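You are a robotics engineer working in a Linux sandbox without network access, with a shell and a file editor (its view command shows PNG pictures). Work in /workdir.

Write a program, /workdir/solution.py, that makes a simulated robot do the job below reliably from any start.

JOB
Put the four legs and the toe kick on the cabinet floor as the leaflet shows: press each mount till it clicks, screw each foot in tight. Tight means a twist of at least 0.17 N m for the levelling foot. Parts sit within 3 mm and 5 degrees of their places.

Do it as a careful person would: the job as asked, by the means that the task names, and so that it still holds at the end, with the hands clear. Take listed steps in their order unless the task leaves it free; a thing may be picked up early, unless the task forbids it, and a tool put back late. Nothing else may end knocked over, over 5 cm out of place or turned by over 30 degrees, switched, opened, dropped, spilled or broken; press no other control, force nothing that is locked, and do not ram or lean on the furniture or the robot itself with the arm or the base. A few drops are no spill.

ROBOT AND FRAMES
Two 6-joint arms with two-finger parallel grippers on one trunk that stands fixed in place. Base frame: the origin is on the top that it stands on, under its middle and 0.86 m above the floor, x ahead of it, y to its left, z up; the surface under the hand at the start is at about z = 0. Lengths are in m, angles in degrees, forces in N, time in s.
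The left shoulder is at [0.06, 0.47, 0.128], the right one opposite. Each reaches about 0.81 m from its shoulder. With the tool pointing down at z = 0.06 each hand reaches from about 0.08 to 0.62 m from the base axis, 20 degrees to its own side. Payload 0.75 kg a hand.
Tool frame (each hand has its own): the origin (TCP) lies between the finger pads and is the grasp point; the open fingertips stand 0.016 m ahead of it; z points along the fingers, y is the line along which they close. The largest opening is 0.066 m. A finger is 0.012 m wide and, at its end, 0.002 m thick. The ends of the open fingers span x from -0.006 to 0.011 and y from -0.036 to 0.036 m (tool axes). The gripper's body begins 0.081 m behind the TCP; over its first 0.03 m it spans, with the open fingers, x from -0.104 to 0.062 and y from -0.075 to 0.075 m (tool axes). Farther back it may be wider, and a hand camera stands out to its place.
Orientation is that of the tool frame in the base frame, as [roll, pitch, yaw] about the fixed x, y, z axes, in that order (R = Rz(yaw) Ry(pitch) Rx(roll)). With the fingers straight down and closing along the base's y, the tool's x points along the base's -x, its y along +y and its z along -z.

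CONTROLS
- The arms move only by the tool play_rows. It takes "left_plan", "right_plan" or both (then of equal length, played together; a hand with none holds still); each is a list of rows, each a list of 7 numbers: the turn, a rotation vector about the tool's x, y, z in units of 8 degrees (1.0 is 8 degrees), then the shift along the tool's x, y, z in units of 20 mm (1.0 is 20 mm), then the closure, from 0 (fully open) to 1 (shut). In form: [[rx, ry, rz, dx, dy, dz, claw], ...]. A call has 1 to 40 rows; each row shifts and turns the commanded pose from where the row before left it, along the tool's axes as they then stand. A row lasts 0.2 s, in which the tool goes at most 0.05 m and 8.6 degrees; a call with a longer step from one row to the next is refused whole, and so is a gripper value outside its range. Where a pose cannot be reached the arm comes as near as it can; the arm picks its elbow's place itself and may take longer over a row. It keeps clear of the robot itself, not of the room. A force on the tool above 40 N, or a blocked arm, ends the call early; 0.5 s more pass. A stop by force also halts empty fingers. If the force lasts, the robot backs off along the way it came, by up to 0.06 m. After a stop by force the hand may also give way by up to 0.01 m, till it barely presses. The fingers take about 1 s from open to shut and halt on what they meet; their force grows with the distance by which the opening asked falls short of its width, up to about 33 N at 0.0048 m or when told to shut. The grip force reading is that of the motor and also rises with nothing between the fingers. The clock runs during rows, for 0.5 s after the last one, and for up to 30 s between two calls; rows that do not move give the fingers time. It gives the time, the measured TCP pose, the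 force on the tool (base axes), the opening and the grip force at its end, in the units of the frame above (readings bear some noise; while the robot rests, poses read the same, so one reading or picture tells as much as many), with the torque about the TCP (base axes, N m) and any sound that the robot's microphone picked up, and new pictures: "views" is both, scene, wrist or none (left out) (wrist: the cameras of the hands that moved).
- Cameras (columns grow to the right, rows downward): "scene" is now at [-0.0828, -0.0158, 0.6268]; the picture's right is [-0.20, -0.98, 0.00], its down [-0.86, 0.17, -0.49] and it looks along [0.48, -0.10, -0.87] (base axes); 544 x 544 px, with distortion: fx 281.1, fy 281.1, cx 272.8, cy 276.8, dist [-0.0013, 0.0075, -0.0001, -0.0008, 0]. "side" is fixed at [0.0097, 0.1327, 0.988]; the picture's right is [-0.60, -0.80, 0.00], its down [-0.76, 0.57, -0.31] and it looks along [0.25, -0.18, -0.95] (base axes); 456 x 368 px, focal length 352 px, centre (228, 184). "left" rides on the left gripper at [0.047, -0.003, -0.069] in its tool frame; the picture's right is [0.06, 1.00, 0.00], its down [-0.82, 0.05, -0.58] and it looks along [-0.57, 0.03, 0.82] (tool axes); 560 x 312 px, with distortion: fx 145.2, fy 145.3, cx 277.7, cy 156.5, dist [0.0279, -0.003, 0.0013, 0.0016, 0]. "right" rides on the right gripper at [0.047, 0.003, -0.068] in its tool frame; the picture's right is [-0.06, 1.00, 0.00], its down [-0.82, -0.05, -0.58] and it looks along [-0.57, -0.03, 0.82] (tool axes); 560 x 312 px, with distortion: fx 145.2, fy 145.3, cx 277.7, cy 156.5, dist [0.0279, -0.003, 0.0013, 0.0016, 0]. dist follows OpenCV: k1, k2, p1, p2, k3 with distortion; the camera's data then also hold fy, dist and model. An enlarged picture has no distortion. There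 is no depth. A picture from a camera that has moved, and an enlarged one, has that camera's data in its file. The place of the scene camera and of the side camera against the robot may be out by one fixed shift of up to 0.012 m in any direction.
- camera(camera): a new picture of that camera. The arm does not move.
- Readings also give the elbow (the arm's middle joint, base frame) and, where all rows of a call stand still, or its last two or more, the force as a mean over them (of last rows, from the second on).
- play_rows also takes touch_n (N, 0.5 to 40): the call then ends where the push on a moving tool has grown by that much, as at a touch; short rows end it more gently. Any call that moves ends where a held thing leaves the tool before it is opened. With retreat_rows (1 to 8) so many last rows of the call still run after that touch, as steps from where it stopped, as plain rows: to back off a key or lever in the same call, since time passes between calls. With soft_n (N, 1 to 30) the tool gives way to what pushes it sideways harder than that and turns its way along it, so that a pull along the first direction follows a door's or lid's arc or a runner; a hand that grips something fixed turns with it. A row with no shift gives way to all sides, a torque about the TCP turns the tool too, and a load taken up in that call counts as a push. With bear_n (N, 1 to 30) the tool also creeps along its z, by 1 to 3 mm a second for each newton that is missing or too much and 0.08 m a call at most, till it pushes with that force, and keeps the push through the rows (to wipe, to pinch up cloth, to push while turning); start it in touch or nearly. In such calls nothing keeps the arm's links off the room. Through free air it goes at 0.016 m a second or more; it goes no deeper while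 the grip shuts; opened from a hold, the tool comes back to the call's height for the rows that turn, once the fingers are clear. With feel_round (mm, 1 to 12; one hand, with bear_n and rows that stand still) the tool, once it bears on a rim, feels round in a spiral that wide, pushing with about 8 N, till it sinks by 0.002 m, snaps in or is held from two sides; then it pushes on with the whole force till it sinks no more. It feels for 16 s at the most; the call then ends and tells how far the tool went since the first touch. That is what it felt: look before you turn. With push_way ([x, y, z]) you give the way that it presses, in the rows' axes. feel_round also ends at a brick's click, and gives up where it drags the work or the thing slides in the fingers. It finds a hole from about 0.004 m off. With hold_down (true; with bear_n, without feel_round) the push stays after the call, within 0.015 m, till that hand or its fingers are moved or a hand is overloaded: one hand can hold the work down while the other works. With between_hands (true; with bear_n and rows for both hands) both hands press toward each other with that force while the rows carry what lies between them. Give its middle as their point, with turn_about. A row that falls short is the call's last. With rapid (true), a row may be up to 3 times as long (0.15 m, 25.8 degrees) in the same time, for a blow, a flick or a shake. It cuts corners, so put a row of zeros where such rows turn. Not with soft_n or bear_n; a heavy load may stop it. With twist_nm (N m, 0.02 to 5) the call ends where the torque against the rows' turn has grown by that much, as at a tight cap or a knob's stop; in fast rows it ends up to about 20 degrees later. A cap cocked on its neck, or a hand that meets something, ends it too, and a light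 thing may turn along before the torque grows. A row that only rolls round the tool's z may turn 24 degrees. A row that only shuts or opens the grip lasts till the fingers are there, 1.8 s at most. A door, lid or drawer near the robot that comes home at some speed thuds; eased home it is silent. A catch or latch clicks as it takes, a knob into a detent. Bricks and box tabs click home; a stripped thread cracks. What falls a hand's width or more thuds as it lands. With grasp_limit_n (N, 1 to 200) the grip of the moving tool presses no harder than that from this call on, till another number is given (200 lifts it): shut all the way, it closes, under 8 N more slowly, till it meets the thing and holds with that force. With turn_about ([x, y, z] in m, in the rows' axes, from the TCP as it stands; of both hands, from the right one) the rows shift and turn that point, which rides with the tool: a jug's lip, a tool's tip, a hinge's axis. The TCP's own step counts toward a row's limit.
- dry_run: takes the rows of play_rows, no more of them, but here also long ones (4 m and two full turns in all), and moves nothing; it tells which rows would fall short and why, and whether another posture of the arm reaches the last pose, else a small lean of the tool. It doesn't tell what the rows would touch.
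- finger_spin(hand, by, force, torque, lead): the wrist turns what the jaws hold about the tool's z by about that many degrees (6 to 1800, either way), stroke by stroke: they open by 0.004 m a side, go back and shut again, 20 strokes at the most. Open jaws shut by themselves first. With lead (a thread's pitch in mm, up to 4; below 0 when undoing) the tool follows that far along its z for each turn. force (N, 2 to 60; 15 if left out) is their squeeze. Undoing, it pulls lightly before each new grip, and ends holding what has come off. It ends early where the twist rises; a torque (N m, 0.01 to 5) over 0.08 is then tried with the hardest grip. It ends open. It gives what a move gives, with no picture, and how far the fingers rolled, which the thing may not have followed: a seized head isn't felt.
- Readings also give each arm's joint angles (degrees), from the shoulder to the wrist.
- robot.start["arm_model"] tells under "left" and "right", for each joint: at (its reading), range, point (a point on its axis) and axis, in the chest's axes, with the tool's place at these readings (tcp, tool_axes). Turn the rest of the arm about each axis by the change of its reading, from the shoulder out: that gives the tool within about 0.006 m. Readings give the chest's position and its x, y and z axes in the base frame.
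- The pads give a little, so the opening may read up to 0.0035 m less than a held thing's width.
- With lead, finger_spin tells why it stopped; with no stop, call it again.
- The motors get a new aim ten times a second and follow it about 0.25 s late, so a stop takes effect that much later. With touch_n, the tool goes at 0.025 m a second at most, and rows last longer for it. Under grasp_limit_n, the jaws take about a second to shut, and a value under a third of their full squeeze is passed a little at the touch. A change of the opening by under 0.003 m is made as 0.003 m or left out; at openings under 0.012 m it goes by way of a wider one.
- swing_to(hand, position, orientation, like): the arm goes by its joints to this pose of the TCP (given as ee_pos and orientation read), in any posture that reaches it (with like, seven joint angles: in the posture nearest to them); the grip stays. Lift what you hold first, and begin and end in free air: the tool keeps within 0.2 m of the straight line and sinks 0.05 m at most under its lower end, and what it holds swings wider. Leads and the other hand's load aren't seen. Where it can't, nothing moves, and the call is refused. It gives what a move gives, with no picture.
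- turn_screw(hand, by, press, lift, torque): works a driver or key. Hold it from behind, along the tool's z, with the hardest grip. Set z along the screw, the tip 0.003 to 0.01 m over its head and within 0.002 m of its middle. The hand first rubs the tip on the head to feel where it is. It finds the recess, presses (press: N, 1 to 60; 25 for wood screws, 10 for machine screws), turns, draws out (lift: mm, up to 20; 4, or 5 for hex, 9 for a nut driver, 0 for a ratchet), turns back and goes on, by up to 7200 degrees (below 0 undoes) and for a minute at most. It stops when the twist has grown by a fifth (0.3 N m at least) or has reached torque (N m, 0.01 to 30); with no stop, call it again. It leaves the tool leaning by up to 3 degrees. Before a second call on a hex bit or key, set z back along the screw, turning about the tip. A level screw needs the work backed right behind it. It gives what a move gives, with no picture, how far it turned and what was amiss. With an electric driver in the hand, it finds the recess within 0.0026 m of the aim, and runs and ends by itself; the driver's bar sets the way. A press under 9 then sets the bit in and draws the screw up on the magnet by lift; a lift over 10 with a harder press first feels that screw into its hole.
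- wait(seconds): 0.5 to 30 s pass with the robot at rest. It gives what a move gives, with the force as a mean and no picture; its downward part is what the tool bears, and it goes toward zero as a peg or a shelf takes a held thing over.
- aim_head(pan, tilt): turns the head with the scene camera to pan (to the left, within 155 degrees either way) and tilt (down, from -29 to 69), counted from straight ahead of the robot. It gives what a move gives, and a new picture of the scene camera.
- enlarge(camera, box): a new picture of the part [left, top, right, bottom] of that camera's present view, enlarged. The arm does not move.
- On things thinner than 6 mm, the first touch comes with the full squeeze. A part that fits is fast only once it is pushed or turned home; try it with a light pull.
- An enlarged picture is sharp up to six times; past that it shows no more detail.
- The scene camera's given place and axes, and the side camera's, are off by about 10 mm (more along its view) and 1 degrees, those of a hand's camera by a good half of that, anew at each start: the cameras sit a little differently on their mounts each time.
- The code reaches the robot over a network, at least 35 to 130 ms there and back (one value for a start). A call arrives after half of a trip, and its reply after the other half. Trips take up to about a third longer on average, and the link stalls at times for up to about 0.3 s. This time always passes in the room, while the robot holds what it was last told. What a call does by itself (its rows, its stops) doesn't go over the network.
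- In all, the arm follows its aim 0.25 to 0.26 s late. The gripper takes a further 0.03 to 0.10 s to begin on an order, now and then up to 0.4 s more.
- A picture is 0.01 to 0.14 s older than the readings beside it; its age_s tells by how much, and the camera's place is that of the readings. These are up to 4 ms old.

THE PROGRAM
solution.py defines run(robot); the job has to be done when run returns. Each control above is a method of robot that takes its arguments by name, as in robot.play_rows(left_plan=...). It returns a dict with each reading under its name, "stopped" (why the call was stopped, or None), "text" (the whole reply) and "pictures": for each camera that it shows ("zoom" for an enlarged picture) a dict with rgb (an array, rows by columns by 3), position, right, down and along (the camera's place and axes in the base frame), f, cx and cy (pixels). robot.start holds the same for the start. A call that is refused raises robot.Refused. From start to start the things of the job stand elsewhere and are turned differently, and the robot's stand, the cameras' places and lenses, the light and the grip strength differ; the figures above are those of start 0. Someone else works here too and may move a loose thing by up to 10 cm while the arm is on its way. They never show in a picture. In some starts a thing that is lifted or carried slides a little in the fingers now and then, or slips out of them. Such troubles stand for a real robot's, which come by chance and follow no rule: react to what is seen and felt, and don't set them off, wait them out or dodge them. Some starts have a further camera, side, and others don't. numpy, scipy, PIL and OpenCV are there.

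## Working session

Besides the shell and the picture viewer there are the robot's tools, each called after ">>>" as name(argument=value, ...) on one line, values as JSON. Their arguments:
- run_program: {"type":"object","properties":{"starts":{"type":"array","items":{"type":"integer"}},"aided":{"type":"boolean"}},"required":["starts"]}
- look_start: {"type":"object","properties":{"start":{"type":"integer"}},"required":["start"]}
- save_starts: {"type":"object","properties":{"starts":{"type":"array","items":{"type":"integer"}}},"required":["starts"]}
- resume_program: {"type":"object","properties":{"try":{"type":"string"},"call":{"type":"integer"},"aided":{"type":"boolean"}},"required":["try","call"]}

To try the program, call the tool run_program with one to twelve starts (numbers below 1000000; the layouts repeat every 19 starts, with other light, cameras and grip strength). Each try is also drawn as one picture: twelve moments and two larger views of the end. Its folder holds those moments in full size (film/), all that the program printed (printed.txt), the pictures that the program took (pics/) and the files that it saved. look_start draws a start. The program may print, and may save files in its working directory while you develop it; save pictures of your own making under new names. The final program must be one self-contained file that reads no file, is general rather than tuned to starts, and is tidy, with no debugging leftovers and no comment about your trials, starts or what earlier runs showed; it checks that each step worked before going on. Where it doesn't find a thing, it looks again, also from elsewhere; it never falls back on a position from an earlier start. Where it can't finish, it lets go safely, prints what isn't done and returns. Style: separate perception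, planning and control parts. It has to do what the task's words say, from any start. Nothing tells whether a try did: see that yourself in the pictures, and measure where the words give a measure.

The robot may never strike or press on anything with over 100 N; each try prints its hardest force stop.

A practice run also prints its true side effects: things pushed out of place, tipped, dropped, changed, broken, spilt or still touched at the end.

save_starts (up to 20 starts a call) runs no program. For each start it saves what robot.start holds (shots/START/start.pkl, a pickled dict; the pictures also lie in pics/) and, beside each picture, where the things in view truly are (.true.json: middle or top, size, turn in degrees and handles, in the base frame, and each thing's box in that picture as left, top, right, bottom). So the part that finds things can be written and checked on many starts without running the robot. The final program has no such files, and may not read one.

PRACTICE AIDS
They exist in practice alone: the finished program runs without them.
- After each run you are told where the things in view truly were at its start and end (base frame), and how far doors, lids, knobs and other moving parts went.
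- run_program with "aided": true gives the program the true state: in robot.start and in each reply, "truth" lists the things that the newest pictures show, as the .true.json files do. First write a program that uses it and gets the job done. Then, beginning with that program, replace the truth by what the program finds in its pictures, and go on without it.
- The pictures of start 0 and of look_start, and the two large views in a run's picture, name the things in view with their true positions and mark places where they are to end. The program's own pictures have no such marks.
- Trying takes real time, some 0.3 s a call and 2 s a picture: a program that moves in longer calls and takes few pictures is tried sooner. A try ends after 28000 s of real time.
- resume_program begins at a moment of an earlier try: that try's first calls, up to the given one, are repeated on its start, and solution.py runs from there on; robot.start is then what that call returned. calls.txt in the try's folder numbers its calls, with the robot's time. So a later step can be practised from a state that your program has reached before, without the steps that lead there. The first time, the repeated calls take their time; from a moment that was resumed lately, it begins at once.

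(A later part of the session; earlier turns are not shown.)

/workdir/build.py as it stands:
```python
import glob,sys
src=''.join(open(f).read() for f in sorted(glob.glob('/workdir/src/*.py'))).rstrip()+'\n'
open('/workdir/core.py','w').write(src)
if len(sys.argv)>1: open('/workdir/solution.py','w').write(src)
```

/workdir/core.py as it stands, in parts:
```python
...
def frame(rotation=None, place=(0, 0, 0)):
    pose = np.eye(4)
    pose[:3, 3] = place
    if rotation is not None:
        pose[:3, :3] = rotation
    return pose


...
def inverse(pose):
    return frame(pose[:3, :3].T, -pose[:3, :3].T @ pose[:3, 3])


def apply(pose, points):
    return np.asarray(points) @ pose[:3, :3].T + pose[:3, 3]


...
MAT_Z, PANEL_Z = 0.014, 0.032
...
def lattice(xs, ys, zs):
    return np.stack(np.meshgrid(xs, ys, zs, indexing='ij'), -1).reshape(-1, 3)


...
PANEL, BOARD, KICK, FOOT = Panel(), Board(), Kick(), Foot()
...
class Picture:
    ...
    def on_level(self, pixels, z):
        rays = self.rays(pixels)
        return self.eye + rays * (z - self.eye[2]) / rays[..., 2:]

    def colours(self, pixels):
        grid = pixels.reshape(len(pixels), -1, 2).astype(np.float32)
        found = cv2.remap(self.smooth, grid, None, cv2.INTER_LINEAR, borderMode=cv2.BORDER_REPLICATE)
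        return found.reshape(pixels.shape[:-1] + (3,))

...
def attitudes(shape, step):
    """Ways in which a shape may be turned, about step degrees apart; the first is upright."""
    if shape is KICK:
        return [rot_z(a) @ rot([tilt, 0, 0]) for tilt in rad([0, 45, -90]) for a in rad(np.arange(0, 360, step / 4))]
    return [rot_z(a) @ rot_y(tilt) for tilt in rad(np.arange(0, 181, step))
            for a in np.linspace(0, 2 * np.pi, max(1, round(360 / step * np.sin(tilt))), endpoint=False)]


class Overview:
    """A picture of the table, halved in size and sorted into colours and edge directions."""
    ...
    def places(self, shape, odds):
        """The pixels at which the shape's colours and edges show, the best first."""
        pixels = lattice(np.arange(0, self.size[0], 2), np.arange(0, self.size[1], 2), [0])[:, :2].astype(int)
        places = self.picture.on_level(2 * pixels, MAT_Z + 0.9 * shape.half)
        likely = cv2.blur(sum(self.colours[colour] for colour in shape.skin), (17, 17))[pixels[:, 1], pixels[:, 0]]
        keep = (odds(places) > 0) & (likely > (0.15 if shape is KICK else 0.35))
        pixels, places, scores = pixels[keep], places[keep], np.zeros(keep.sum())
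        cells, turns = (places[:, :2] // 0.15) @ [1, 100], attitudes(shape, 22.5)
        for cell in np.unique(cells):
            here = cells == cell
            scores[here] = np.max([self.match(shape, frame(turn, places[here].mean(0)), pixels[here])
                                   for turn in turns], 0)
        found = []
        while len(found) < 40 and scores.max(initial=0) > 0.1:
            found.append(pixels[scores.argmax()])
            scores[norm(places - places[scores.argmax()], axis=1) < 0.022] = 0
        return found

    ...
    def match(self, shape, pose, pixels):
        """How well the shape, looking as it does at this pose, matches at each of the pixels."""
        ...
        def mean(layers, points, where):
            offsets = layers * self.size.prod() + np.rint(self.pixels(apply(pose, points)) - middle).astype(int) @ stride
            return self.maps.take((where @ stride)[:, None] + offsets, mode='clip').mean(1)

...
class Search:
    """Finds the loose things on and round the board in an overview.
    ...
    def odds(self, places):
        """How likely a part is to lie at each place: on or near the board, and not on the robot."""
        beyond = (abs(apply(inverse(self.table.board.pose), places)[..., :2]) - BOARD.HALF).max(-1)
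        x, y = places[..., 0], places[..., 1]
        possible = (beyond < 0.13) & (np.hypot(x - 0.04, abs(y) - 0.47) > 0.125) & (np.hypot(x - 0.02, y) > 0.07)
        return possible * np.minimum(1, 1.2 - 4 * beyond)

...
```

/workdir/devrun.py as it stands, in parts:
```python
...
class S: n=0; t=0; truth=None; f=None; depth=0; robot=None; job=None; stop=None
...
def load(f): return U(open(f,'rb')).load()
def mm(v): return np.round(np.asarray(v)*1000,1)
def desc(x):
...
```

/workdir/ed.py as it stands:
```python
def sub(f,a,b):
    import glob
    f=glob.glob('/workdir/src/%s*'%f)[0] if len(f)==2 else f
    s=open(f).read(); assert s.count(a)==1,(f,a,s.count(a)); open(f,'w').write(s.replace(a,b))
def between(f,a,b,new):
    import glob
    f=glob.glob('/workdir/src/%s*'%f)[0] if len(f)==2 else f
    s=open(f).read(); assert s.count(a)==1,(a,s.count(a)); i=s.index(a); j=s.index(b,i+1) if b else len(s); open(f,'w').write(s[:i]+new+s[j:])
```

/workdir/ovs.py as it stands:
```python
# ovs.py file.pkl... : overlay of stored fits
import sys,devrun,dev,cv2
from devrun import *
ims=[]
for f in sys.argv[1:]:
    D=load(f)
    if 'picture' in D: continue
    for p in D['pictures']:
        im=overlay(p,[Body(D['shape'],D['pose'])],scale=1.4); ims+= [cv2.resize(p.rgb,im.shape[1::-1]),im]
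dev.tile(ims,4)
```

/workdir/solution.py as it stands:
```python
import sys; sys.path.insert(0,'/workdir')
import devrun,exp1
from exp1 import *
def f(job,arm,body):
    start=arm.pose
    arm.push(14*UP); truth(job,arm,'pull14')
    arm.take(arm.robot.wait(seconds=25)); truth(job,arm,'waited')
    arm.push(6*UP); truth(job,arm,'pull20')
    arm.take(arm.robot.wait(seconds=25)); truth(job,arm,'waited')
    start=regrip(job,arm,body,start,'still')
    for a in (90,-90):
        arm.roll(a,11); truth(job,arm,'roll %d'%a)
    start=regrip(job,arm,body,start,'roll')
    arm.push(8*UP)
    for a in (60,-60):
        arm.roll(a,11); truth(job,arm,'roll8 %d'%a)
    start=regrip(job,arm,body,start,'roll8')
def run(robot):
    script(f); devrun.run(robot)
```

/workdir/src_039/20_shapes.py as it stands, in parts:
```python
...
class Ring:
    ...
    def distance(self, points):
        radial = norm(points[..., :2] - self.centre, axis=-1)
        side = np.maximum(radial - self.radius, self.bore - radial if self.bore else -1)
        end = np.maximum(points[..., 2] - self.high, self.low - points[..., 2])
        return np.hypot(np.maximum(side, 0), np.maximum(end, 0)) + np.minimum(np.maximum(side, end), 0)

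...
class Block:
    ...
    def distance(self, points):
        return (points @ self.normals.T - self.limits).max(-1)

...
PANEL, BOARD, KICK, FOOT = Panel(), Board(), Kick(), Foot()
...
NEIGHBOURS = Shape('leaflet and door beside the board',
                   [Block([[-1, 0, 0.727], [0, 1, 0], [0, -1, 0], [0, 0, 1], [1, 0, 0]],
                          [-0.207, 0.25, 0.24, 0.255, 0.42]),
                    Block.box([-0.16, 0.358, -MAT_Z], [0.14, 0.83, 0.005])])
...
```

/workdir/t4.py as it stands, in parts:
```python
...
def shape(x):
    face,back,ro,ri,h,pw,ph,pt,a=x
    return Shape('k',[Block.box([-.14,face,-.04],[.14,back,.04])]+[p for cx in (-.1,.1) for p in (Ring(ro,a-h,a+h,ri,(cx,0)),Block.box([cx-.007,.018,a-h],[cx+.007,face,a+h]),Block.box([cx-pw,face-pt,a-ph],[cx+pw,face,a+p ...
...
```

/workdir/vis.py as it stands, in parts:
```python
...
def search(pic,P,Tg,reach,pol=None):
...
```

View /workdir/runs/039_start94/ov/0489_survey.jpg

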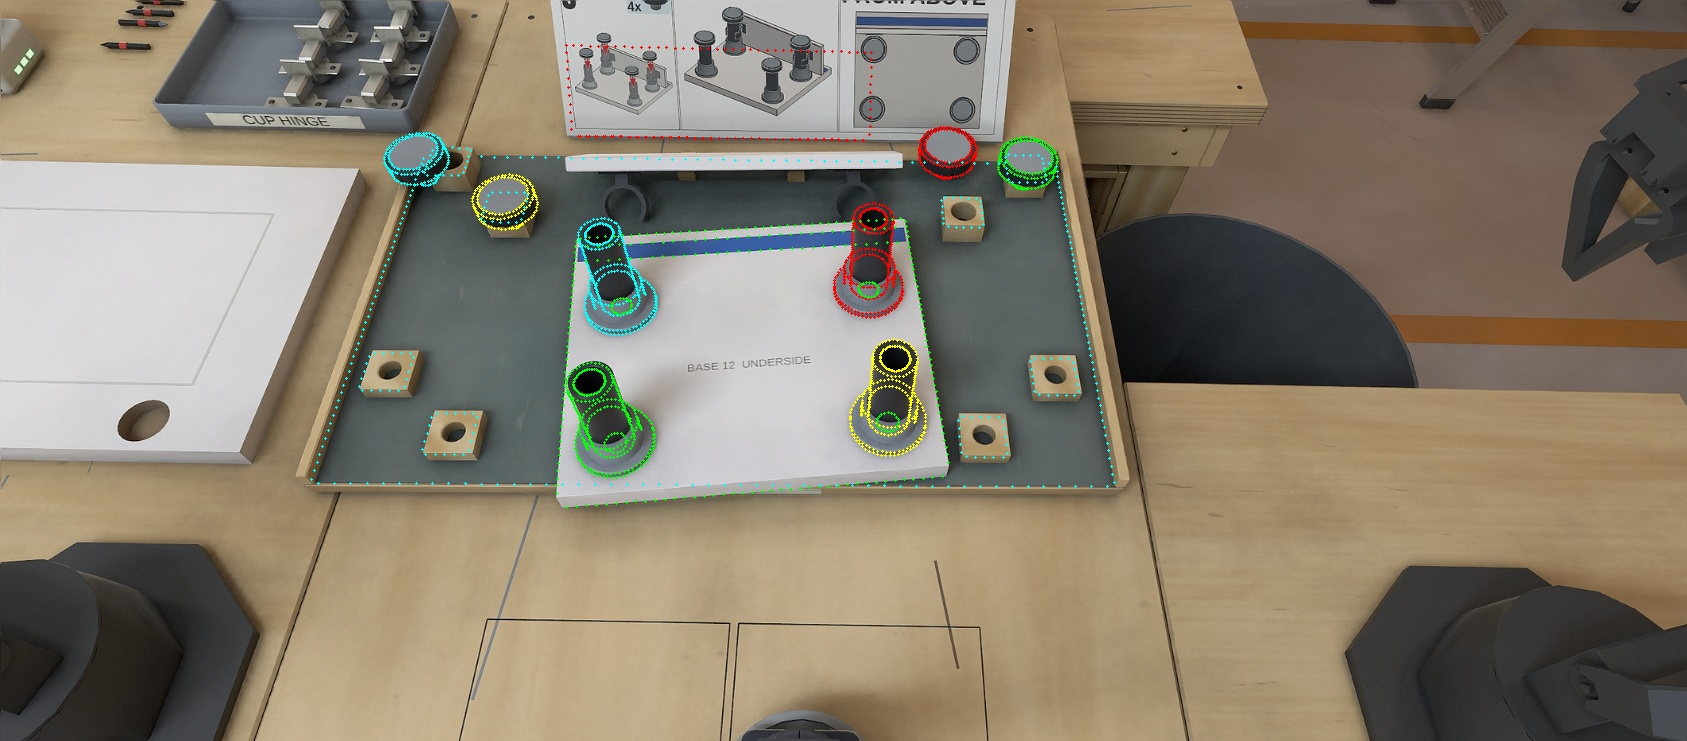

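```bash
cd /workdir && cat > e9.py <<'EOF'
from ed import *
sub('50','''        """How likely a part is to lie at each place: on or near the board, and not on the robot."""
        beyond = (abs(apply(inverse(self.table.board.pose), places)[..., :2]) - BOARD.HALF).max(-1)
        x, y = places[..., 0], places[..., 1]
        possible = (beyond < 0.13) & (np.hypot(x - 0.04, abs(y) - 0.47) > 0.125) & (np.hypot(x - 0.02, y) > 0.07)
''','''        """How likely a part is to lie at each place: on or near the board, and not in the leaflet or on the robot."""
        local, x, y = apply(inverse(self.table.board.pose), places), places[..., 0], places[..., 1]
        beyond = (abs(local[..., :2]) - BOARD.HALF).max(-1)
        possible = ((beyond < 0.13) & (NEIGHBOURS.distance(local) > -0.01)
                    & (np.hypot(x - 0.04, abs(y) - 0.47) > 0.125) & (np.hypot(x - 0.02, y) > 0.07))
''')
EOF
python e9.py; export OMP_NUM_THREADS=1; python build.py; python t32.py runs/039_start94/ov/0489_survey.pkl 2>&1 | cut -c1-200 | head -20; sed -n 34,68p src/20_shapes.py
```

```text
true toe kick@[476.  92.  20.]/48° q 0.64 share 0.78/175 col [0.9 1. ] out 1.00 odds 1.00 match [0.9] TRUE [492.  71.  35.] tilt 48 yaw -87.0 err [-5.9 21.4 -3.7]
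true pixel [370.2 101.6]
{0: [1.0, 1.0, 1.0, 1.0, 1.0, 1.0, 1.0, 1.0, 1.0], 4: [1.0, 0.8999999761581421, 1.0, 1.0, 1.0, 1.0], 6: [0.699999988079071, 1.0, 1.0, 1.0, 1.0, 1.0, 0.0, 1.0, 1.0, 0.5, 1.0, 1.0, 0.8999999761581421, 1
40 [(408, 46), (420, 46), (364, 48), (396, 48), (380, 44), (372, 54), (422, 54), (404, 54), (384, 52), (366, 62), (348, 50), (406, 64), (416, 38), (394, 68)] 11.582274659
[408  46] toe kick@[645.  13.  13.]/42° q 0.00 share 0.37/47 col [1. 1.] out 1.00 odds 0.00 match [0.6] TRUE [492.  71.  35.] tilt 48 yaw -87.0 err [141.9 -57.6 -12.6]
[408  46] toe kick@[642.  15.  10.]/43° q 0.00 share 0.55/70 col [1. 1.] out 1.00 odds 0.00 match [0.7] TRUE [492.  71.  35.] tilt 48 yaw -87.0 err [139.9 -56.8 -14.7]
[408  46] toe kick@[631.  11.  15.]/47° q 0.00 share 0.42/53 col [1. 1.] out 1.00 odds 0.00 match [0.8] TRUE [492.  71.  35.] tilt 48 yaw -87.0 err [129.5 -59.4  -9.8]
[408  46] toe kick@[634.  19.  11.]/42° q 0.00 share 0.29/37 col [1. 1.] out 1.00 odds 0.00 match [0.7] TRUE [492.  71.  35.] tilt 48 yaw -87.0 err [131.2 -53.8 -14.2]
[420  46] toe kick@[605.  11.  23.]/44° q 0.00 share 0.35/44 col [1. 1.] out 1.00 odds 0.00 match [0.7] TRUE [492.  71.  35.] tilt 48 yaw -87.0 err [102.4 -58.7  -1.8]
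[420  46] toe kick@[642.  15.  10.]/43° q 0.00 share 0.55/70 col [1. 1.] out 1.00 odds 0.00 match [0.7] TRUE [492.  71.  35.] tilt 48 yaw -87.0 err [139.5 -56.8 -14.5]
[420  46] toe kick@[630.  16.  17.]/45° q 0.00 share 0.48/60 col [1. 1.] out 1.00 odds 0.00 match [0.7] TRUE [492.  71.  35.] tilt 48 yaw -87.0 err [127.9 -54.1  -7.8]
[420  46] toe kick@[630.  18.  11.]/44° q 0.00 share 0.30/37 col [1. 1.] out 1.00 odds 0.00 match [0.7] TRUE [492.  71.  35.] tilt 48 yaw -87.0 err [127.7 -54.3 -14. ]
[364  48] toe kick@[630. 117.  10.]/42° q 0.00 share 0.69/88 col [1. 1.] out 1.00 odds 0.00 match [0.7] TRUE [492.  71.  35.] tilt 48 yaw -87.0 err [127.4  45.7 -15.2]
[364  48] toe kick@[621. 126.  18.]/41° q 0.00 share 0.47/63 col [0.9 1. ] out 1.00 odds 0.00 match [0.7] TRUE [492.  71.  35.] tilt 48 yaw -87.0 err [118.   55.6  -6.9]
[364  48] toe kick@[618. 125.  12.]/48° q 0.00 share 0.38/48 col [0.9 1. ] out 1.00 odds 0.00 match [0.7] TRUE [492.  71.  35.] tilt 48 yaw -87.0 err [116.5  54.3 -11.7]
[364  48] toe kick@[608. 121.  18.]/47° q 0.00 share 0.38/48 col [1. 1.] out 1.00 odds 0.00 match [0.6] TRUE [492.  71.  35.] tilt 48 yaw -87.0 err [105.8  48.   -6.1]
[396  48] toe kick@[614.  61.  10.]/48° q 0.00 share 0.31/39 col [1. 1.] out 1.00 odds 0.00 match [0.6] TRUE [492.  71.  35.] tilt 48 yaw -87.0 err [112.2 -10.  -13.8]
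[396  48] toe kick@[640.  42.  13.]/42° q 0.00 share 0.45/57 col [1. 1.] out 1.00 odds 0.00 match [0.6] TRUE [492.  71.  35.] tilt 48 yaw -87.0 err [137.  -30.3 -12.2]
[396  48] toe kick@[635.  64.  10.]/44° q 0.00 share 0.40/50 col [1. 1.] out 1.00 odds 0.00 match [0.6] TRUE [492.  71.  35.] tilt 48 yaw -87.0 err [132.7  -7.1 -14.6]
[396  48] toe kick@[620.  51.  19.]/43° q 0.00 share 0.38/48 col [1. 1.] out 1.00 odds 0.00 match [0.7] TRUE [492.  71.  35.] tilt 48 yaw -87.0 err [117.5 -20.   -5.9]
class Block:
    """A convex solid: the points p with normals @ p <= limits."""

    def __init__(self, normals, limits):
        size = norm(np.array(normals, float), axis=1)
        self.normals, self.limits = np.array(normals) / size[:, None], np.array(limits) / size

    @classmethod
    def box(cls, low, high):
        return cls(np.r_[np.eye(3), -np.eye(3)], np.r_[high, -np.array(low)])

    def distance(self, points):
        return (points @ self.normals.T - self.limits).max(-1)

    def hides(self, points, eye, skin=0.0002):
        rate = (eye - points) @ self.normals.T
        rate = np.where(abs(rate) < 1e-9, 1e-9, rate)
        crossing = (self.limits - skin - points @ self.normals.T) / rate
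        return np.where(rate < 0, crossing, 0).max(1).clip(0) < np.where(rate > 0, crossing, 1).min(1).clip(None, 1)


class Shape:
    """A solid made of pieces, with lines that show as edges and coloured spots on its skin."""

    def __init__(self, name, pieces, lines=(), skin=None):
        self.name, self.pieces, self.lines, self.skin = name, pieces, list(lines), skin or {}
        self.points = np.concatenate([line[0] for line in self.lines] + list(self.skin.values()) + [np.empty((0, 3))])
        self.radius = norm(self.points, axis=1).max() if skin else np.inf

    def distance(self, points):
        return np.min([piece.distance(points) for piece in self.pieces], 0)

    def hides(self, points, eye):
        return np.any([piece.hides(points, eye) for piece in self.pieces], 0)
```

```bash
cd /workdir && cat > t33.py <<'EOF'
import sys,time,devrun,dev
from devrun import *
D=load(sys.argv[1]); S.truth=D['truth']; t=D['table']
ov=Overview(D['picture']); s=Search(ov,t); shape=KICK
print('board',desc(t.board.pose))
px=np.array(eval(sys.argv[2]))
pixels=px+lattice(np.arange(-8,9,2),np.arange(-8,9,2),[0])[:,:2].astype(int)
places=ov.picture.on_level(2*pixels,MAT_Z+.9*shape.half)
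likely=cv2.blur(sum(ov.colours[c] for c in shape.skin),(17,17))[pixels[:,1],pixels[:,0]]
print('likely',likely.min(),likely.max(),'place',mm(places.mean(0)))
for step in (22.5,15):
  for off in ([0,0,0],[.05,0,0],[-.05,0,0],[0,.05,0],[0,-.05,0]):
    sc=np.array([ov.match(shape,frame(turn,places.mean(0)+off),pixels) for turn in attitudes(shape,step)])
    i,j=np.unravel_index(sc.argmax(),sc.shape); print(step,off,sc.max().round(2),pixels[j],desc(frame(attitudes(shape,step)[i],[0,0,0])))
EOF
export OMP_NUM_THREADS=1; python t33.py runs/039_start94/ov/0489_survey.pkl 370,102;  python t33.py runs/039_start94/ov/0489_survey.pkl 408,46
```

```text
board [370.8  94.4  13.9]/179°/0
likely 0.36300775 0.8746359 place [447.9  88.4  50. ]
22.5 [0, 0, 0] 0.53 [374 104] [0. 0. 0.]/134°/-90
22.5 [0.05, 0, 0] 0.55 [370 104] [0. 0. 0.]/134°/-90
22.5 [-0.05, 0, 0] 0.55 [376 106] [0. 0. 0.]/134°/-90
22.5 [0, 0.05, 0] 0.54 [374 104] [0. 0. 0.]/134°/-90
22.5 [0, -0.05, 0] 0.53 [372 104] [0. 0. 0.]/134°/-90
15 [0, 0, 0] 0.61 [374 104] [0. 0. 0.]/134°/-86
15 [0.05, 0, 0] 0.59 [370 104] [0. 0. 0.]/134°/-86
15 [-0.05, 0, 0] 0.55 [376 106] [0. 0. 0.]/134°/-90
15 [0, 0.05, 0] 0.68 [374 104] [0. 0. 0.]/134°/-86
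15 [0, -0.05, 0] 0.62 [372 104] [0. 0. 0.]/134°/-86
board [370.8  94.4  13.9]/179°/0
likely 1.2178134 1.8816799 place [590.5  26.4  50. ]
22.5 [0, 0, 0] 0.76 [414  48] [0. 0. 0.]/134°/101
22.5 [0.05, 0, 0] 0.81 [414  46] [0. 0. 0.]/134°/95
22.5 [-0.05, 0, 0] 0.76 [410  42] [0. 0. 0.]/134°/90
22.5 [0, 0.05, 0] 0.75 [416  48] [0. 0. 0.]/134°/101
22.5 [0, -0.05, 0] 0.76 [412  46] [0. 0. 0.]/134°/95
15 [0, 0, 0] 0.76 [416  46] [0. 0. 0.]/134°/97
15 [0.05, 0, 0] 0.79 [414  46] [0. 0. 0.]/134°/93
15 [-0.05, 0, 0] 0.76 [410  42] [0. 0. 0.]/134°/90
15 [0, 0.05, 0] 0.76 [416  46] [0. 0. 0.]/134°/97
15 [0, -0.05, 0] 0.77 [414  46] [0. 0. 0.]/134°/97
```

```bash
cd /workdir && cat > e10.py <<'EOF'
from ed import *
sub('50','''        keep = (odds(places) > 0) & (likely > (0.15 if shape is KICK else 0.35))
''','''        keep = (odds(self.picture.on_level(2 * pixels, MAT_Z + 0.01)) > 0) & (likely > (0.15 if shape is KICK else 0.35))
''')
sub('50','''axis=1) < 0.022] = 0''','''axis=1) < (0.035 if shape is KICK else 0.022)] = 0''')
EOF
python e10.py; export OMP_NUM_THREADS=1; python build.py; python t32.py runs/039_start94/ov/0489_survey.pkl 2>&1 | cut -c1-200 | sed -n '4,5p'; for f in runs/039_start94/ov/0489_survey.pkl runs/034_start25/ov/0445_survey.pkl runs/039_start72/ov/0481_survey.pkl runs/039_start72/ov/0490_survey.pkl; do python t26.py $f | grep -i "kick\|cpu" | cut -c1-200; done; cat all8.sh
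```

```text
40 [(370, 54), (410, 56), (376, 106), (366, 90), (136, 168), (102, 164), (434, 56), (124, 108), (378, 206), (368, 68), (344, 54), (394, 64), (420, 68), (418, 106)] 7.712527876
[370  54] toe kick@[621. 113.  11.]/43° q 0.00 share 0.57/72 col [1. 1.] out 1.00 odds 0.00 match [0.7] TRUE [492.  71.  35.] tilt 48 yaw -87.0 err [118.6  41.7 -14.3]
cpu 11.6
toe kick@[472.  91.  23.]/45° q 0.54 TRUE [492.  71.  35.] tilt 48 yaw -87.0 err [-10.3  20.4  -2. ]
cpu 12.8
toe kick@[406.   9.  25.]/42° q 0.59 TRUE [433.   4.  35.] tilt 46 yaw -92.0 err [-16.4   4.6  -0.2]
cpu 11.9
toe kick@[353. -43.  84.]/5° q 0.68 TRUE [349. -37.  92.] tilt 10 yaw -90.0 err [18.2 -6.3 -8.3]
cpu 0.4
toe kick@[575. -77.  34.]/45° q 0.54 TRUE [349. -37.  92.] tilt 10 yaw -90.0 err [216.3 -44.  -47.7]
export OMP_NUM_THREADS=1; python build.py && (python t8.py 0 1 2 3 4 5 6 7 8 > a1.txt & python t8.py 9 10 11 12 13 14 15 16 17 18 > a2.txt; wait; cat a1.txt a2.txt)
```

```bash
cd /workdir && cat solution.py; ls runs/041*; tail -n 60 runs/041*/printed.txt | cut -c1-170
```

```text
import sys; sys.path.insert(0,'/workdir')
import devrun,exp1
from exp1 import *
def f(job,arm,body):
    start=arm.pose
    arm.push(14*UP); truth(job,arm,'pull14')
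    arm.take(arm.robot.wait(seconds=25)); truth(job,arm,'waited')
    arm.push(6*UP); truth(job,arm,'pull20')
    arm.take(arm.robot.wait(seconds=25)); truth(job,arm,'waited')
    start=regrip(job,arm,body,start,'still')
    for a in (90,-90):
        arm.roll(a,11); truth(job,arm,'roll %d'%a)
    start=regrip(job,arm,body,start,'roll')
    arm.push(8*UP)
    for a in (60,-60):
        arm.roll(a,11); truth(job,arm,'roll8 %d'%a)
    start=regrip(job,arm,body,start,'roll8')
def run(robot):
    script(f); devrun.run(robot)
calls.txt
ck
core_used.py
film
film.png
log.txt
ov
pics
printed.txt
solution.py
start t 1253 tool [510.7 363.3  50.6] F [-2.7  0.   2. ] gap 50.0 foot [511. 357.  32.] 2 -78.0 [([328.0, 57.0, 23.0], 0)]
pull14 t 1255 tool [510.7 363.3  50.7] F [ 2.9  0.3 -7. ] gap 50.0 foot [511. 357.  32.] 2 -78.0 [([328.0, 57.0, 23.0], 0)]
waited t 1281 tool [510.7 363.3  52.1] F [ 1.5  0.5 -7.2] gap 49.9 foot [512. 357.  33.] 3 -78.0 [([328.0, 57.0, 23.0], 0)]
pull20 t 1283 tool [510.7 363.3  52.2] F [ 2.8 -0.7 -9.6] gap 49.9 foot [512. 357.  33.] 3 -78.0 [([328.0, 57.0, 23.0], 0)]
waited t 1308 tool [511.  363.6  54. ] F [ 0.3 -0.7 -8.8] gap 49.9 foot [512. 357.  35.] 3 -78.0 [([328.0, 57.0, 23.0], 0)]
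still open   t 1311 tool [511.1 364.2  54.1] F [-4.1  1.2 -0.6] gap 65.9 foot [512. 357.  35.] 3 -78.0 [([328.0, 57.0, 23.0], 0)]
roll 90 t 1319 tool [521.2 373.   57.2] F [ 3.3 -1.   0.9] gap 0.0 foot [488. 364.  35.] 10 -80.0 [([317.0, 57.0, 23.0], 0)]
roll -90 t 1321 tool [520.6 374.2  57.5] F [-5.7  1.1 -1.2] gap 0.0 foot [488. 364.  35.] 10 -78.0 [([317.0, 57.0, 23.0], 0)]
lost
roll open   t 1324 tool [527.5 381.8  60.7] F [8.3 1.1 3.5] gap 65.0 foot [468. 367.  35.] 13 -75.0 [([307.0, 56.0, 23.0], 0)]
roll8 60 t 1335 tool [520.7 380.5  64. ] F [ 3.6 -2.5 -2.7] gap 0.0 foot [466. 367.  35.] 24 -77.0 [([307.0, 55.0, 23.0], 0)]
roll8 -60 t 1337 tool [520.7 381.1  64.9] F [ 0.8  0.6 -2.4] gap 0.0 foot [466. 367.  35.] 24 -77.0 [([307.0, 55.0, 23.0], 0)]
lost
roll8 open   t 1340 tool [520.4 381.1  65.2] F [-0.7  0.7  0. ] gap 65.6 foot [466. 367.  35.] 24 -76.0 [([307.0, 55.0, 23.0], 0)]
dev stop
```

```bash
cd /workdir && grep -n "panel_in\|LOC.*kick\|TROUBLE" runs/039_start72/log.txt | cut -c1-190 | head -40
```

```text
4:  11    8.7     LOC panel_in panel share 0.97/273 at [301.6 -44.4  41.6] tilt 0.3 d [-8.4  0.6  9.6] 0.3° cpu 0.0 TRUE [291. -40.  23.] tilt 0 yaw -90.0 err [10.6 -4.5  9.6]
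335: 227  293.2     LOC panel_in panel share 1.00/207 at [300.6 -42.3  32. ] tilt 0.0 d [0.6 0.6 0. ] 0.0° cpu 0.0 TRUE [290. -38.  23.] tilt 0 yaw -90.0 err [10.6 -4.3  0. ]
632: 425  489.7     LOC panel_in panel share 0.99/179 at [300.4 -42.7  32. ] tilt 0.0 d [-0.6 -0.2  0. ] 0.0° cpu 0.0 TRUE [290. -38.  23.] tilt 0 yaw -90.0 err [10.4 -4.7  0. ]
652: 428  498.6     LOC at_loose toe kick share 0.85/259 at [458.6 -47.2  52.8] tilt 0.5 d [ 1.1 -0.  -1.1] 0.5° cpu 0.3 TRUE [462. -40.  54.] tilt 0 yaw -90.0 err [11.1 -7.4 -1.1]
656: 431  500.5     LOC at_loose toe kick share 0.83/235 at [458.6 -47.3  52.8] tilt 0.6 d [ 0.  -0.2 -0. ] 0.6° cpu 0.3 TRUE [462. -40.  54.] tilt 0 yaw -90.0 err [11.1 -7.5 -1.1]
669: 439  508.5     LOC in_hand toe kick share 0.87/220 at [462.7 -48.2 111.4] tilt 2.1 d [ 1.  -0.5 -1.2] 1.0° cpu 0.1 TRUE [466. -41. 114.] tilt 1 yaw -90.0 err [11.2 -7.4 -2.1]
682: 447  511.0         LOC in_hand toe kick share 0.88/216 at [340.6 -45.3 139.6] tilt 0.8 d [-0.   0.3 -0.6] 0.5° cpu 0.2 TRUE [344. -40. 142.] tilt 2 yaw -90.0 err [11.1 -5.6 -2.5]
685: 450  513.2         LOC in_hand toe kick share 0.85/209 at [344.8 -43.6 133.2] tilt 0.4 d [-0.2 -0.4  0.2] 0.1° cpu 0.2 TRUE [348. -38. 135.] tilt 1 yaw -91.0 err [11.3 -6.  -1.7]
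702: 463  531.5       LOC in_hand toe kick share 0.33/70 at [346.8 -47.4  94. ] tilt 1.4 d [-0.7 -0.5 -4.8] 2.0° cpu 0.6 TRUE [351. -38. 102.] tilt 8 yaw -90.0 err [10.3 -9.6 -8.2]
703: 463  531.5       LOC in_hand toe kick share 0.53/123 at [347.9 -29.5 101.9] tilt 7.4 d [ 0.5 17.4  3.2] 7.9° cpu 0.8 TRUE [351. -38. 102.] tilt 8 yaw -90.0 err [11.4  8.2 -0.2]
714: 469  537.1         LOC at_placed toe kick share 0.31/91 at [346.5 -43.2 102. ] tilt 0.7 d [0.7 0.8 0.1] 0.6° cpu 0.7 TRUE [349. -37.  92.] tilt 10 yaw -90.0 err [12.  -6.5  9.9]
715: 469  537.1         LOC at_placed toe kick share 0.34/105 at [347.7 -43.7 113. ] tilt 1.2 d [ 1.9  0.3 11. ] 1.2° cpu 0.7 TRUE [349. -37.  92.] tilt 10 yaw -90.0 err [13.2 -7.1 20.8]
716: 469  537.1       !! TROUBLE the toe kick is not in its seat
717: 469  537.1     !! TROUBLE the toe kick is not in its seat
718: 469  537.1   !! TROUBLE the toe kick is not in its seat
726: 481  547.2     LOC panel_in panel share 0.81/100 at [300.5 -42.6  32. ] tilt 0.0 d [-0.1  0.4  0. ] 0.0° cpu 0.3 TRUE [290. -38.  23.] tilt 0 yaw -90.0 err [10.5 -4.6  0. ]
731: 481  547.2     LOC lacks toe kick share 0.53/110 at [343.8 -29.4  98.4] tilt 6.6 d [-4.2 -0.1 -3.7] 0.9° cpu 0.1 TRUE [349. -37.  92.] tilt 10 yaw -90.0 err [9.3 7.4 6.4]
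742: 481  547.2   !! TROUBLE no grasp of the toe kick was found
745: 490  570.2     LOC panel_in panel share 0.56/101 at [300.5 -42.5  32. ] tilt 0.0 d [-0.  0.  0.] 0.0° cpu 0.2 TRUE [290. -38.  23.] tilt 0 yaw -90.0 err [10.5 -4.5  0. ]
746: 490  570.2     LOC panel_in panel share 0.55/109 at [357.4 447.1  31.9] tilt 0.0 d [ 2.4 -7.9 -0.1] 0.0° cpu 0.2 TRUE [290. -38.  23.] tilt 0 yaw -90.0 err [ 67.4 485.1  -0.1]
762: 499  575.5     LOC panel_in panel share 0.53/107 at [357.4 447.1  31.9] tilt 0.0 d [ 0.1 -0.  -0.1] 0.0° cpu 0.2 TRUE [290. -38.  23.] tilt 0 yaw -90.0 err [ 67.4 485.1  -0.1]
763: 499  575.5     LOC panel_in panel share 0.55/109 at [357.3 447.1  31.9] tilt 0.0 d [ 2.3 -7.9 -0.1] 0.0° cpu 0.2 TRUE [290. -38.  23.] tilt 0 yaw -90.0 err [ 67.3 485.1  -0.1]
787: 502  582.4       !! TROUBLE the tube is not in its seat
788: 502  582.4     !! TROUBLE the tube is not in its seat
789: 502  582.4   !! TROUBLE the tube is not in its seat
797: 514  589.4     LOC panel_in panel share 0.54/107 at [357.5 447.   31.9] tilt 0.0 d [ 0.2 -0.  -0.1] 0.0° cpu 0.2 TRUE [290. -38.  23.] tilt 0 yaw -90.0 err [ 67.5 485.   -0.1]
798: 514  589.4     LOC panel_in panel share 0.55/110 at [357.5 447.   31.9] tilt 0.0 d [ 2.5 -8.  -0.1] 0.0° cpu 0.2 TRUE [290. -38.  23.] tilt 0 yaw -90.0 err [ 67.4 485.   -0.1]
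823: 517  597.8       !! TROUBLE the tube is not in its seat
824: 517  597.8     !! TROUBLE the tube is not in its seat
825: 517  597.8   !! TROUBLE the tube is not in its seat
833: 529  604.2     LOC panel_in panel share 0.53/108 at [357.5 447.1  31.9] tilt 0.0 d [ 0.1  0.  -0.1] 0.0° cpu 0.2 TRUE [290. -38.  23.] tilt 0 yaw -90.0 err [ 67.5 485.1  -0.1]
834: 529  604.2     LOC panel_in panel share 0.55/111 at [357.4 447.1  31.9] tilt 0.0 d [ 2.4 -7.9 -0.1] 0.0° cpu 0.2 TRUE [290. -38.  23.] tilt 0 yaw -90.0 err [ 67.4 485.1  -0.1]
852: 538  610.9     LOC panel_in panel share 0.53/107 at [357.5 447.   31.9] tilt 0.0 d [ 0.1 -0.  -0.1] 0.0° cpu 0.2 TRUE [290. -38.  23.] tilt 0 yaw -90.0 err [ 67.5 485.   -0.1]
853: 538  610.9     LOC panel_in panel share 0.55/110 at [357.3 447.   31.9] tilt 0.0 d [ 2.3 -8.  -0.1] 0.0° cpu 0.2 TRUE [290. -38.  23.] tilt 0 yaw -90.0 err [ 67.3 485.   -0.1]
878: 541  620.3     !! TROUBLE the mount is not in its seat
879: 541  620.3   !! TROUBLE the mount is not in its seat
887: 553  630.0     LOC panel_in panel share 0.53/106 at [357.5 447.   31.9] tilt 0.0 d [ 0.3 -0.  -0.1] 0.0° cpu 0.2 TRUE [290. -38.  23.] tilt 0 yaw -90.0 err [ 67.5 485.   -0.1]
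888: 553  630.0     LOC panel_in panel share 0.55/109 at [357.4 447.1  31.9] tilt 0.0 d [ 2.4 -7.9 -0.1] 0.0° cpu 0.2 TRUE [290. -38.  23.] tilt 0 yaw -90.0 err [ 67.4 485.1  -0.1]
914: 556  640.5     !! TROUBLE the mount is not in its seat
915: 556  640.5   !! TROUBLE the mount is not in its seat
```

```bash
cd /workdir && export OMP_NUM_THREADS=1; python ovs.py runs/039_start72/ov/0463_kick.pkl runs/039_start72/ov/0469_kick.pkl | tail -2; sed -n 685,702p runs/039_start72/log.txt | cut -c1-150
```

```text
 450  513.2         LOC in_hand toe kick share 0.85/209 at [344.8 -43.6 133.2] tilt 0.4 d [-0.2 -0.4  0.2] 0.1° cpu 0.2 TRUE [348. -38. 135.] tilt 1 y
 450  513.2       approach [382.2 -47.9 156.3]/20°/-91 [0.0, 0.0, 0.012] 2 0.0006 
 451  514.6           . r 2 [381.5 -48.2 163.9] 20.3° q6 -45 F [0.8 1.3 1. ] tz 0.02 gap 11.4  
 452  515.5           . r 2 [382.1 -47.8 155.2] 19.6° q6 -45 F [-3.  -2.9 -1. ] tz -0.09 gap 11.4  
 452  515.5     wriggle [382.2 -47.9 146.3]/20°/-91 
 453  523.9         . r 39 [385.1 -47.1 150.6] 20.8° q6 -46 F [-7.1 -7.3 -2.3] tz -0.1 gap 11.4  
 453  523.9     press [382.2 -47.9 109.3]/20°/-91 10  None 
 454  524.8         . r 2 [384.3 -47.6 149.3] 20.7° q6 -46 F [1.3 1.6 3.7] tz -0.08 gap 11.4  
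 455  525.8         . r 2 [384.3 -48.  147.8] 20.6° q6 -46 F [2.3 1.2 4.8] tz -0.02 gap 11.4  
 456  526.7         . r 2 [384.3 -48.1 146.9] 20.5° q6 -46 F [2.1 1.2 4.6] tz 0.01 gap 11.4  
 457  527.6         . r 2 [384.3 -48.8 144.3] 20.4° q6 -46 F [4.  2.8 6.5] tz 0.07 gap 11.4  
 458  528.6         . r 2 [384.4 -49.1 143.5] 20.4° q6 -46 F [3.6 3.  9.6] tz 0.11 gap 11.4  
 459  529.5         . r 2 [384.2 -50.5 135.8] 19.2° q6 -46 F [-0.6 -0.7  6.2] tz 0.16 gap 11.4  
 460  530.5         . r 2 [384.4 -50.2 135.3] 19.6° q6 -46 F [ 3.6  0.1 13.1] tz 0.3 gap 11.7  
 460  530.5     relax 
 461  531.5         . r 2 [383.9 -50.6 136.4] 19.5° q6 -46 F [-7.  -7.9 -6.4] tz -0.01 gap 11.4  
 463  531.5       LOC from_head panel share 0.97/119 at [300.6 -42.5  31.9] tilt 0.1 d [0.2 0.1 0. ] 0.0° cpu 0.0 TRUE [290. -38.  23.] tilt 0 yaw -90
 463  531.5       LOC in_hand toe kick share 0.33/70 at [346.8 -47.4  94. ] tilt 1.4 d [-0.7 -0.5 -4.8] 2.0° cpu 0.6 TRUE [351. -38. 102.] tilt 8 yaw 
```

View /workdir/view/a.png

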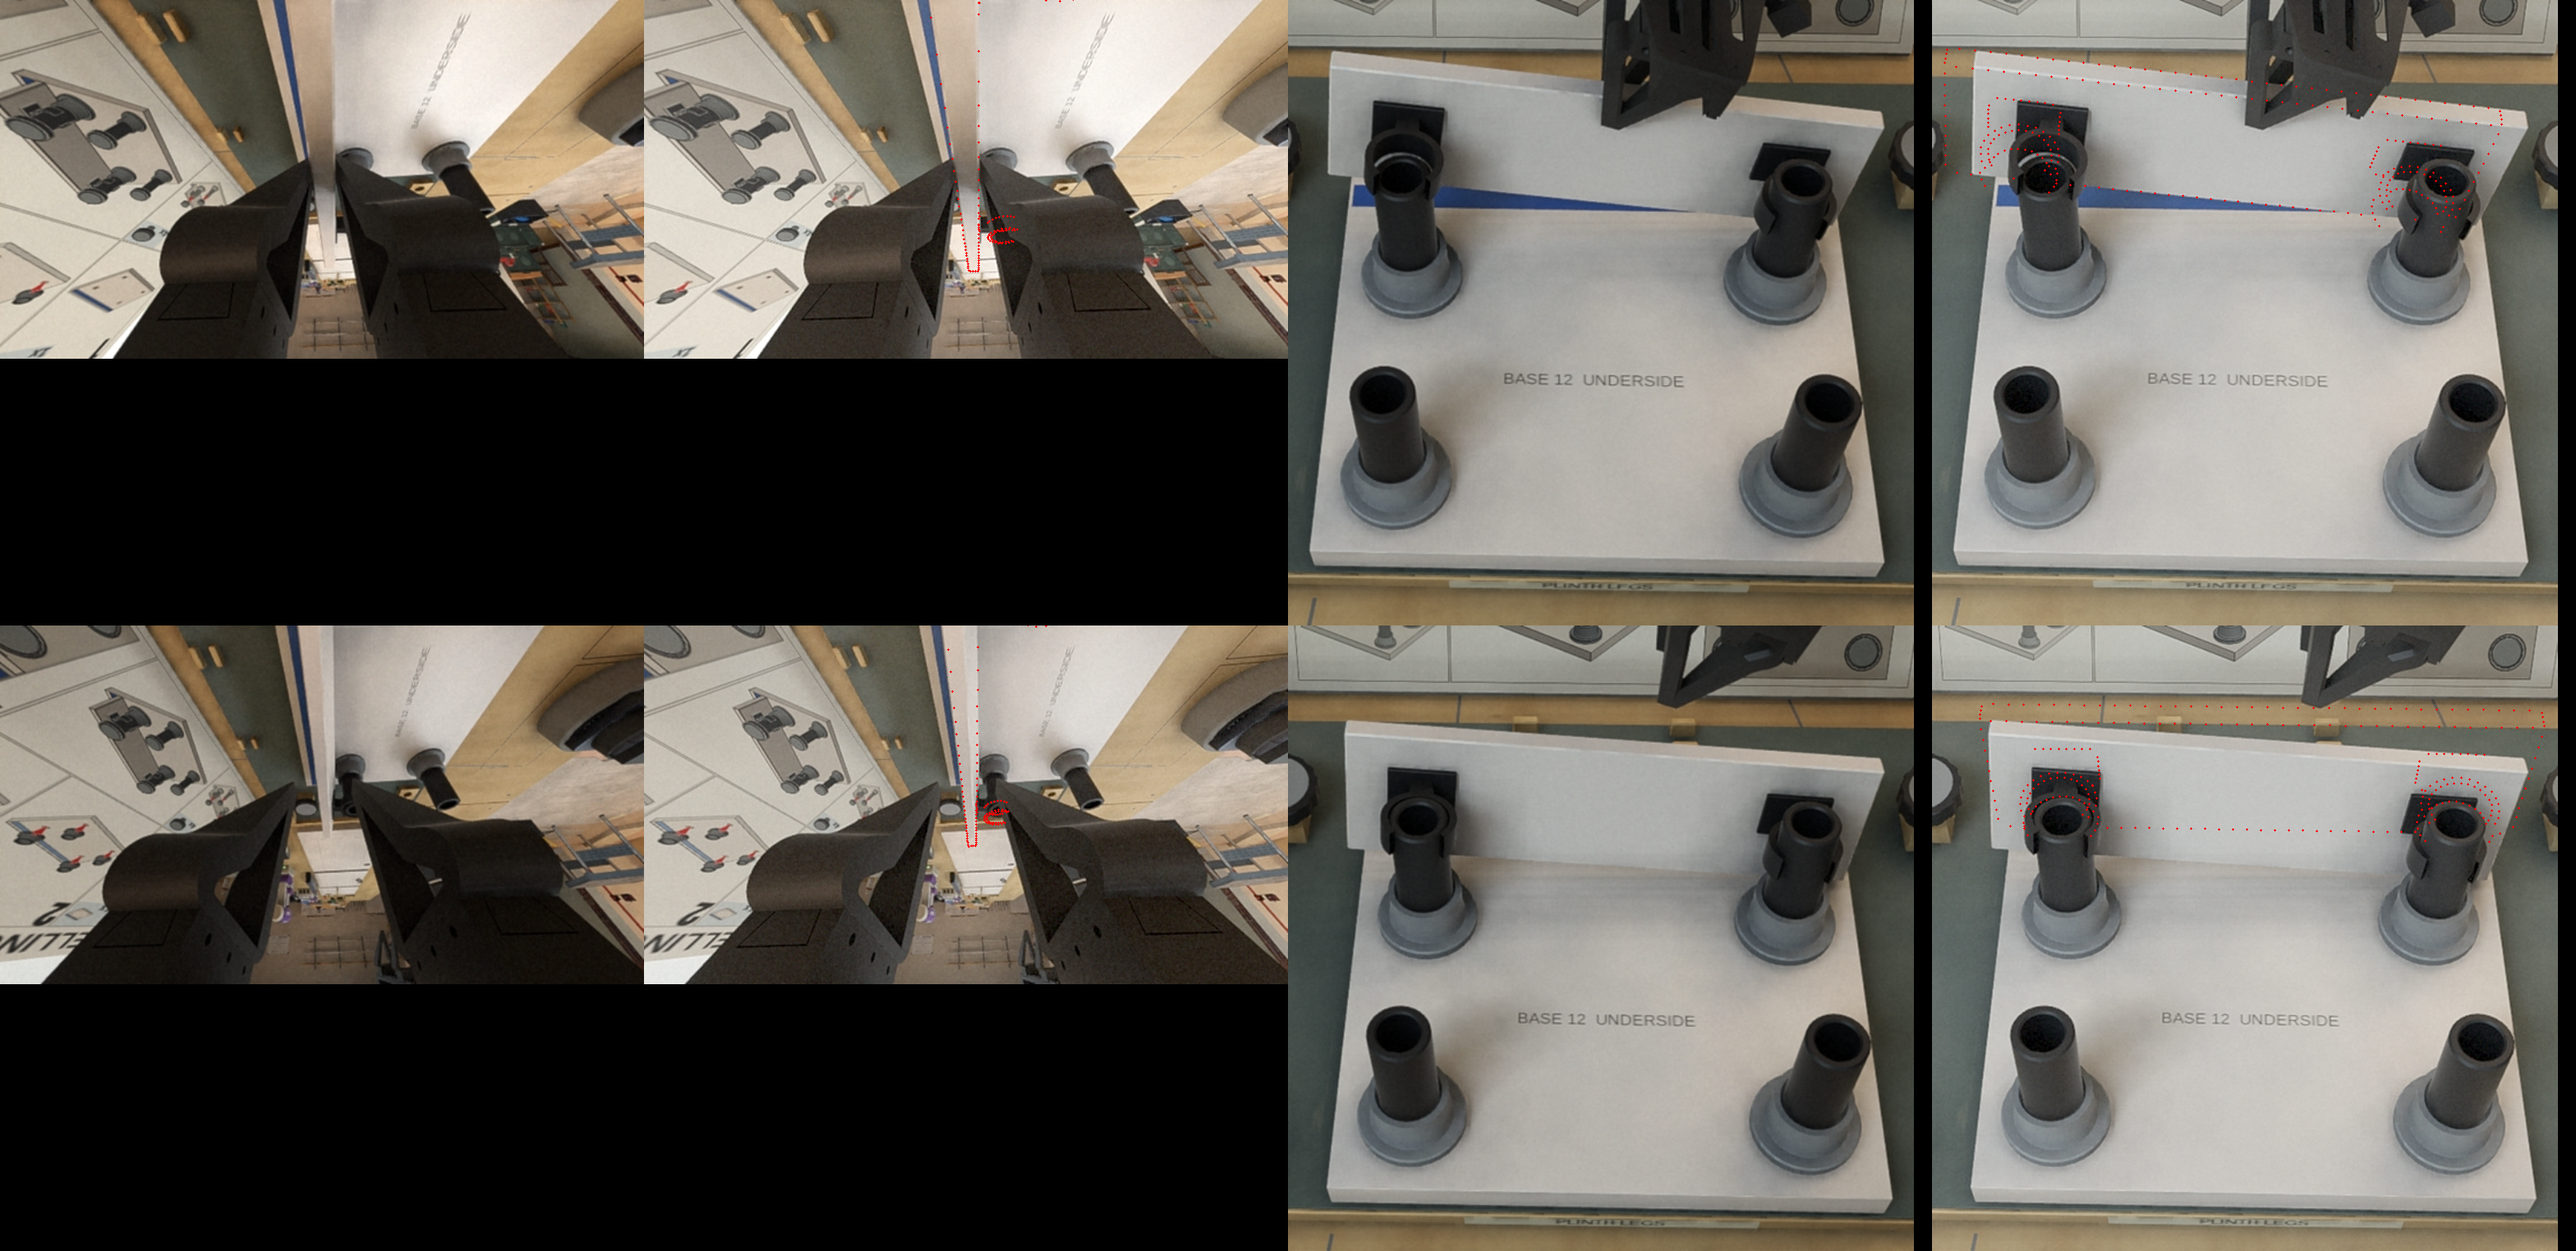

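```bash
cd /workdir && cat > kicklog.py <<'EOF'
import sys,re,glob
for pat in sys.argv[1:]:
  for d in sorted(glob.glob('runs/%s*'%pat)):
    try: L=open(d+'/log.txt').read().split('\n')
    except: continue
    out=[];on=False
    for i,l in enumerate(L):
        if re.search(r' line_up .*toe kick',l): on=True; out.append('|')
        if on and 'wriggle' in l:
            m=re.findall(r'\[([^\]]*)\]',l)[0].split(); n=re.findall(r'\[([^\]]*)\]',L[i+1])
            out.append('wr '+' '.join('%.1f'%(float(a)-float(b)) for a,b in zip(n[0].split(),m))+' F'+n[1].split()[2])
        if on and 'relax' in l:
            for k in L[i:i+6]:
                m=re.search(r'in_hand toe kick share (\S+).*TRUE \[([^\]]*)\] tilt (\d+)',k)
                if m: out.append('-> %s z%s t%s'%(m[1],m[2].split()[2],m[3]))
            on=False
        if re.search(r' press_home .*kick',l): out.append('PH')
    print(d[5:],*out)
EOF
python kicklog.py 031 032 034 039
```

```text
031_start10 | | wr 0.4 0.1 -5.0 F2. -> 0.71/112 z72. t0
031_start12 | wr 0.5 0.6 -0.5 F-0.8 -> 0.87/143 z72. t1
031_start13 | wr -0.8 0.2 3.1 F-3.9 -> 0.85/165 z72. t0
031_start15 | wr 0.4 0.5 -1.9 F-2.9 -> 0.82/153 z73. t2
031_start17 | wr 0.1 -0.2 3.4 F-3.4 -> 0.81/150 z74. t2
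031_start18
031_start3 | wr -0.2 1.0 -1.9 F1.1 -> 0.83/163 z72. t1
031_start4 | wr 0.7 0.4 -1.7 F-3.1 -> 0.83/151 z72. t1
031_start5 | | wr 0.7 1.2 -0.9 F-0.1 -> 0.71/118 z72. t0
031_start6 | wr -0.5 -4.2 6.9 F11.4 -> 0.83/216 z119. t2 | wr 0.6 0.3 0.1 F1. -> 0.77/152 z72. t0
031_start8 | wr -0.6 0.0 2.6 F0.5 -> 0.85/161 z73. t1
031_start9
032_start1 | wr -0.3 -1.1 0.1 F-1.5 -> 0.74/101 z73. t0
032_start14 | wr 1.7 0.3 -4.0 F-4.8 -> 0.82/136 z73. t1
032_start15 | wr 0.8 0.7 -0.2 F-4.4 -> 0.82/149 z72. t0
032_start16 | wr -1.0 0.3 1.5 F1.3 -> 0.85/140 z72. t0
032_start18 | wr 0.5 -1.1 -3.9 F0.6 -> 0.82/144 z73. t1
032_start4 | wr 1.4 0.4 -3.2 F-4.5 -> 0.85/141 z72. t0
032_start6 | wr -0.2 1.4 -3.2 F1.9 -> 0.81/165 z75. t2
032_start9 | wr -0.2 0.3 1.0 F0.7 -> 0.63/86 z72. t1
034_start20 | wr -2.1 -1.3 -1.1 F-1.9 -> 0.77/127 z72. t1
034_start21 | wr 0.3 0.0 -3.2 F-2.5 -> 0.79/146 z72. t1
034_start22 | wr 0.2 -0.9 -0.9 F1.4 -> 0.83/150 z72. t0
034_start23 | wr 0.3 0.3 0.1 F-0.5 -> 0.76/146 z75. t0
034_start24 | wr 0.6 -0.5 -1.0 F0. -> 0.73/134 z75. t0
034_start25
034_start26 | wr 0.0 1.0 -2.2 F0.7 -> 0.78/154 z72. t0
034_start28 | wr 0.3 -1.3 3.7 F6.1 -> 0.69/90 z72. t0
034_start34 | wr -1.3 -0.6 -3.2 F-4.3 -> 0.77/149 z73. t1
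034_start37 | wr 0.4 -0.1 -4.7 F2. -> 0.86/151 z72. t1
034_start53 | wr 0.7 0.3 -4.0 F-2.9 -> 0.85/153 z73. t0
034_start56 | wr 0.1 0.9 -0.1 F1. -> 0.90/160 z73. t2
039_start29 | wr -0.2 -0.8 -0.3 F1.5 -> 0.73/131 z72. t0
039_start32 | wr -0.2 0.9 0.1 F-5.6 -> 0.82/158 z72. t1
039_start36 | wr 0.7 -0.5 -4.4 F-4.1 -> 0.80/142 z73. t2
039_start39 | wr -0.2 -1.6 0.1 F-3.7 -> 0.70/108 z73. t1 PH
039_start42 | wr 1.3 0.1 -0.1 F-0.9 -> 0.83/144 z73. t1
039_start44 | wr -0.5 -0.4 -0.8 F-1.9 -> 0.87/156 z73. t1
039_start47 | wr 0.3 -0.3 1.8 F-0.5 -> 0.62/87 z73. t0
039_start72 | wr 2.9 0.8 4.3 F-2.3 -> 0.33/70 z102. t8 -> 0.53/123 z102. t8
039_start75 | wr 0.2 0.4 -2.6 F1. -> 0.77/151 z72. t0
039_start85 | wr -0.7 -0.3 5.2 F4.1 -> 0.60/79 z72. t1
039_start91 | wr 0.6 0.6 4.5 F-2.9 -> 0.85/150 z73. t1
039_start94
```

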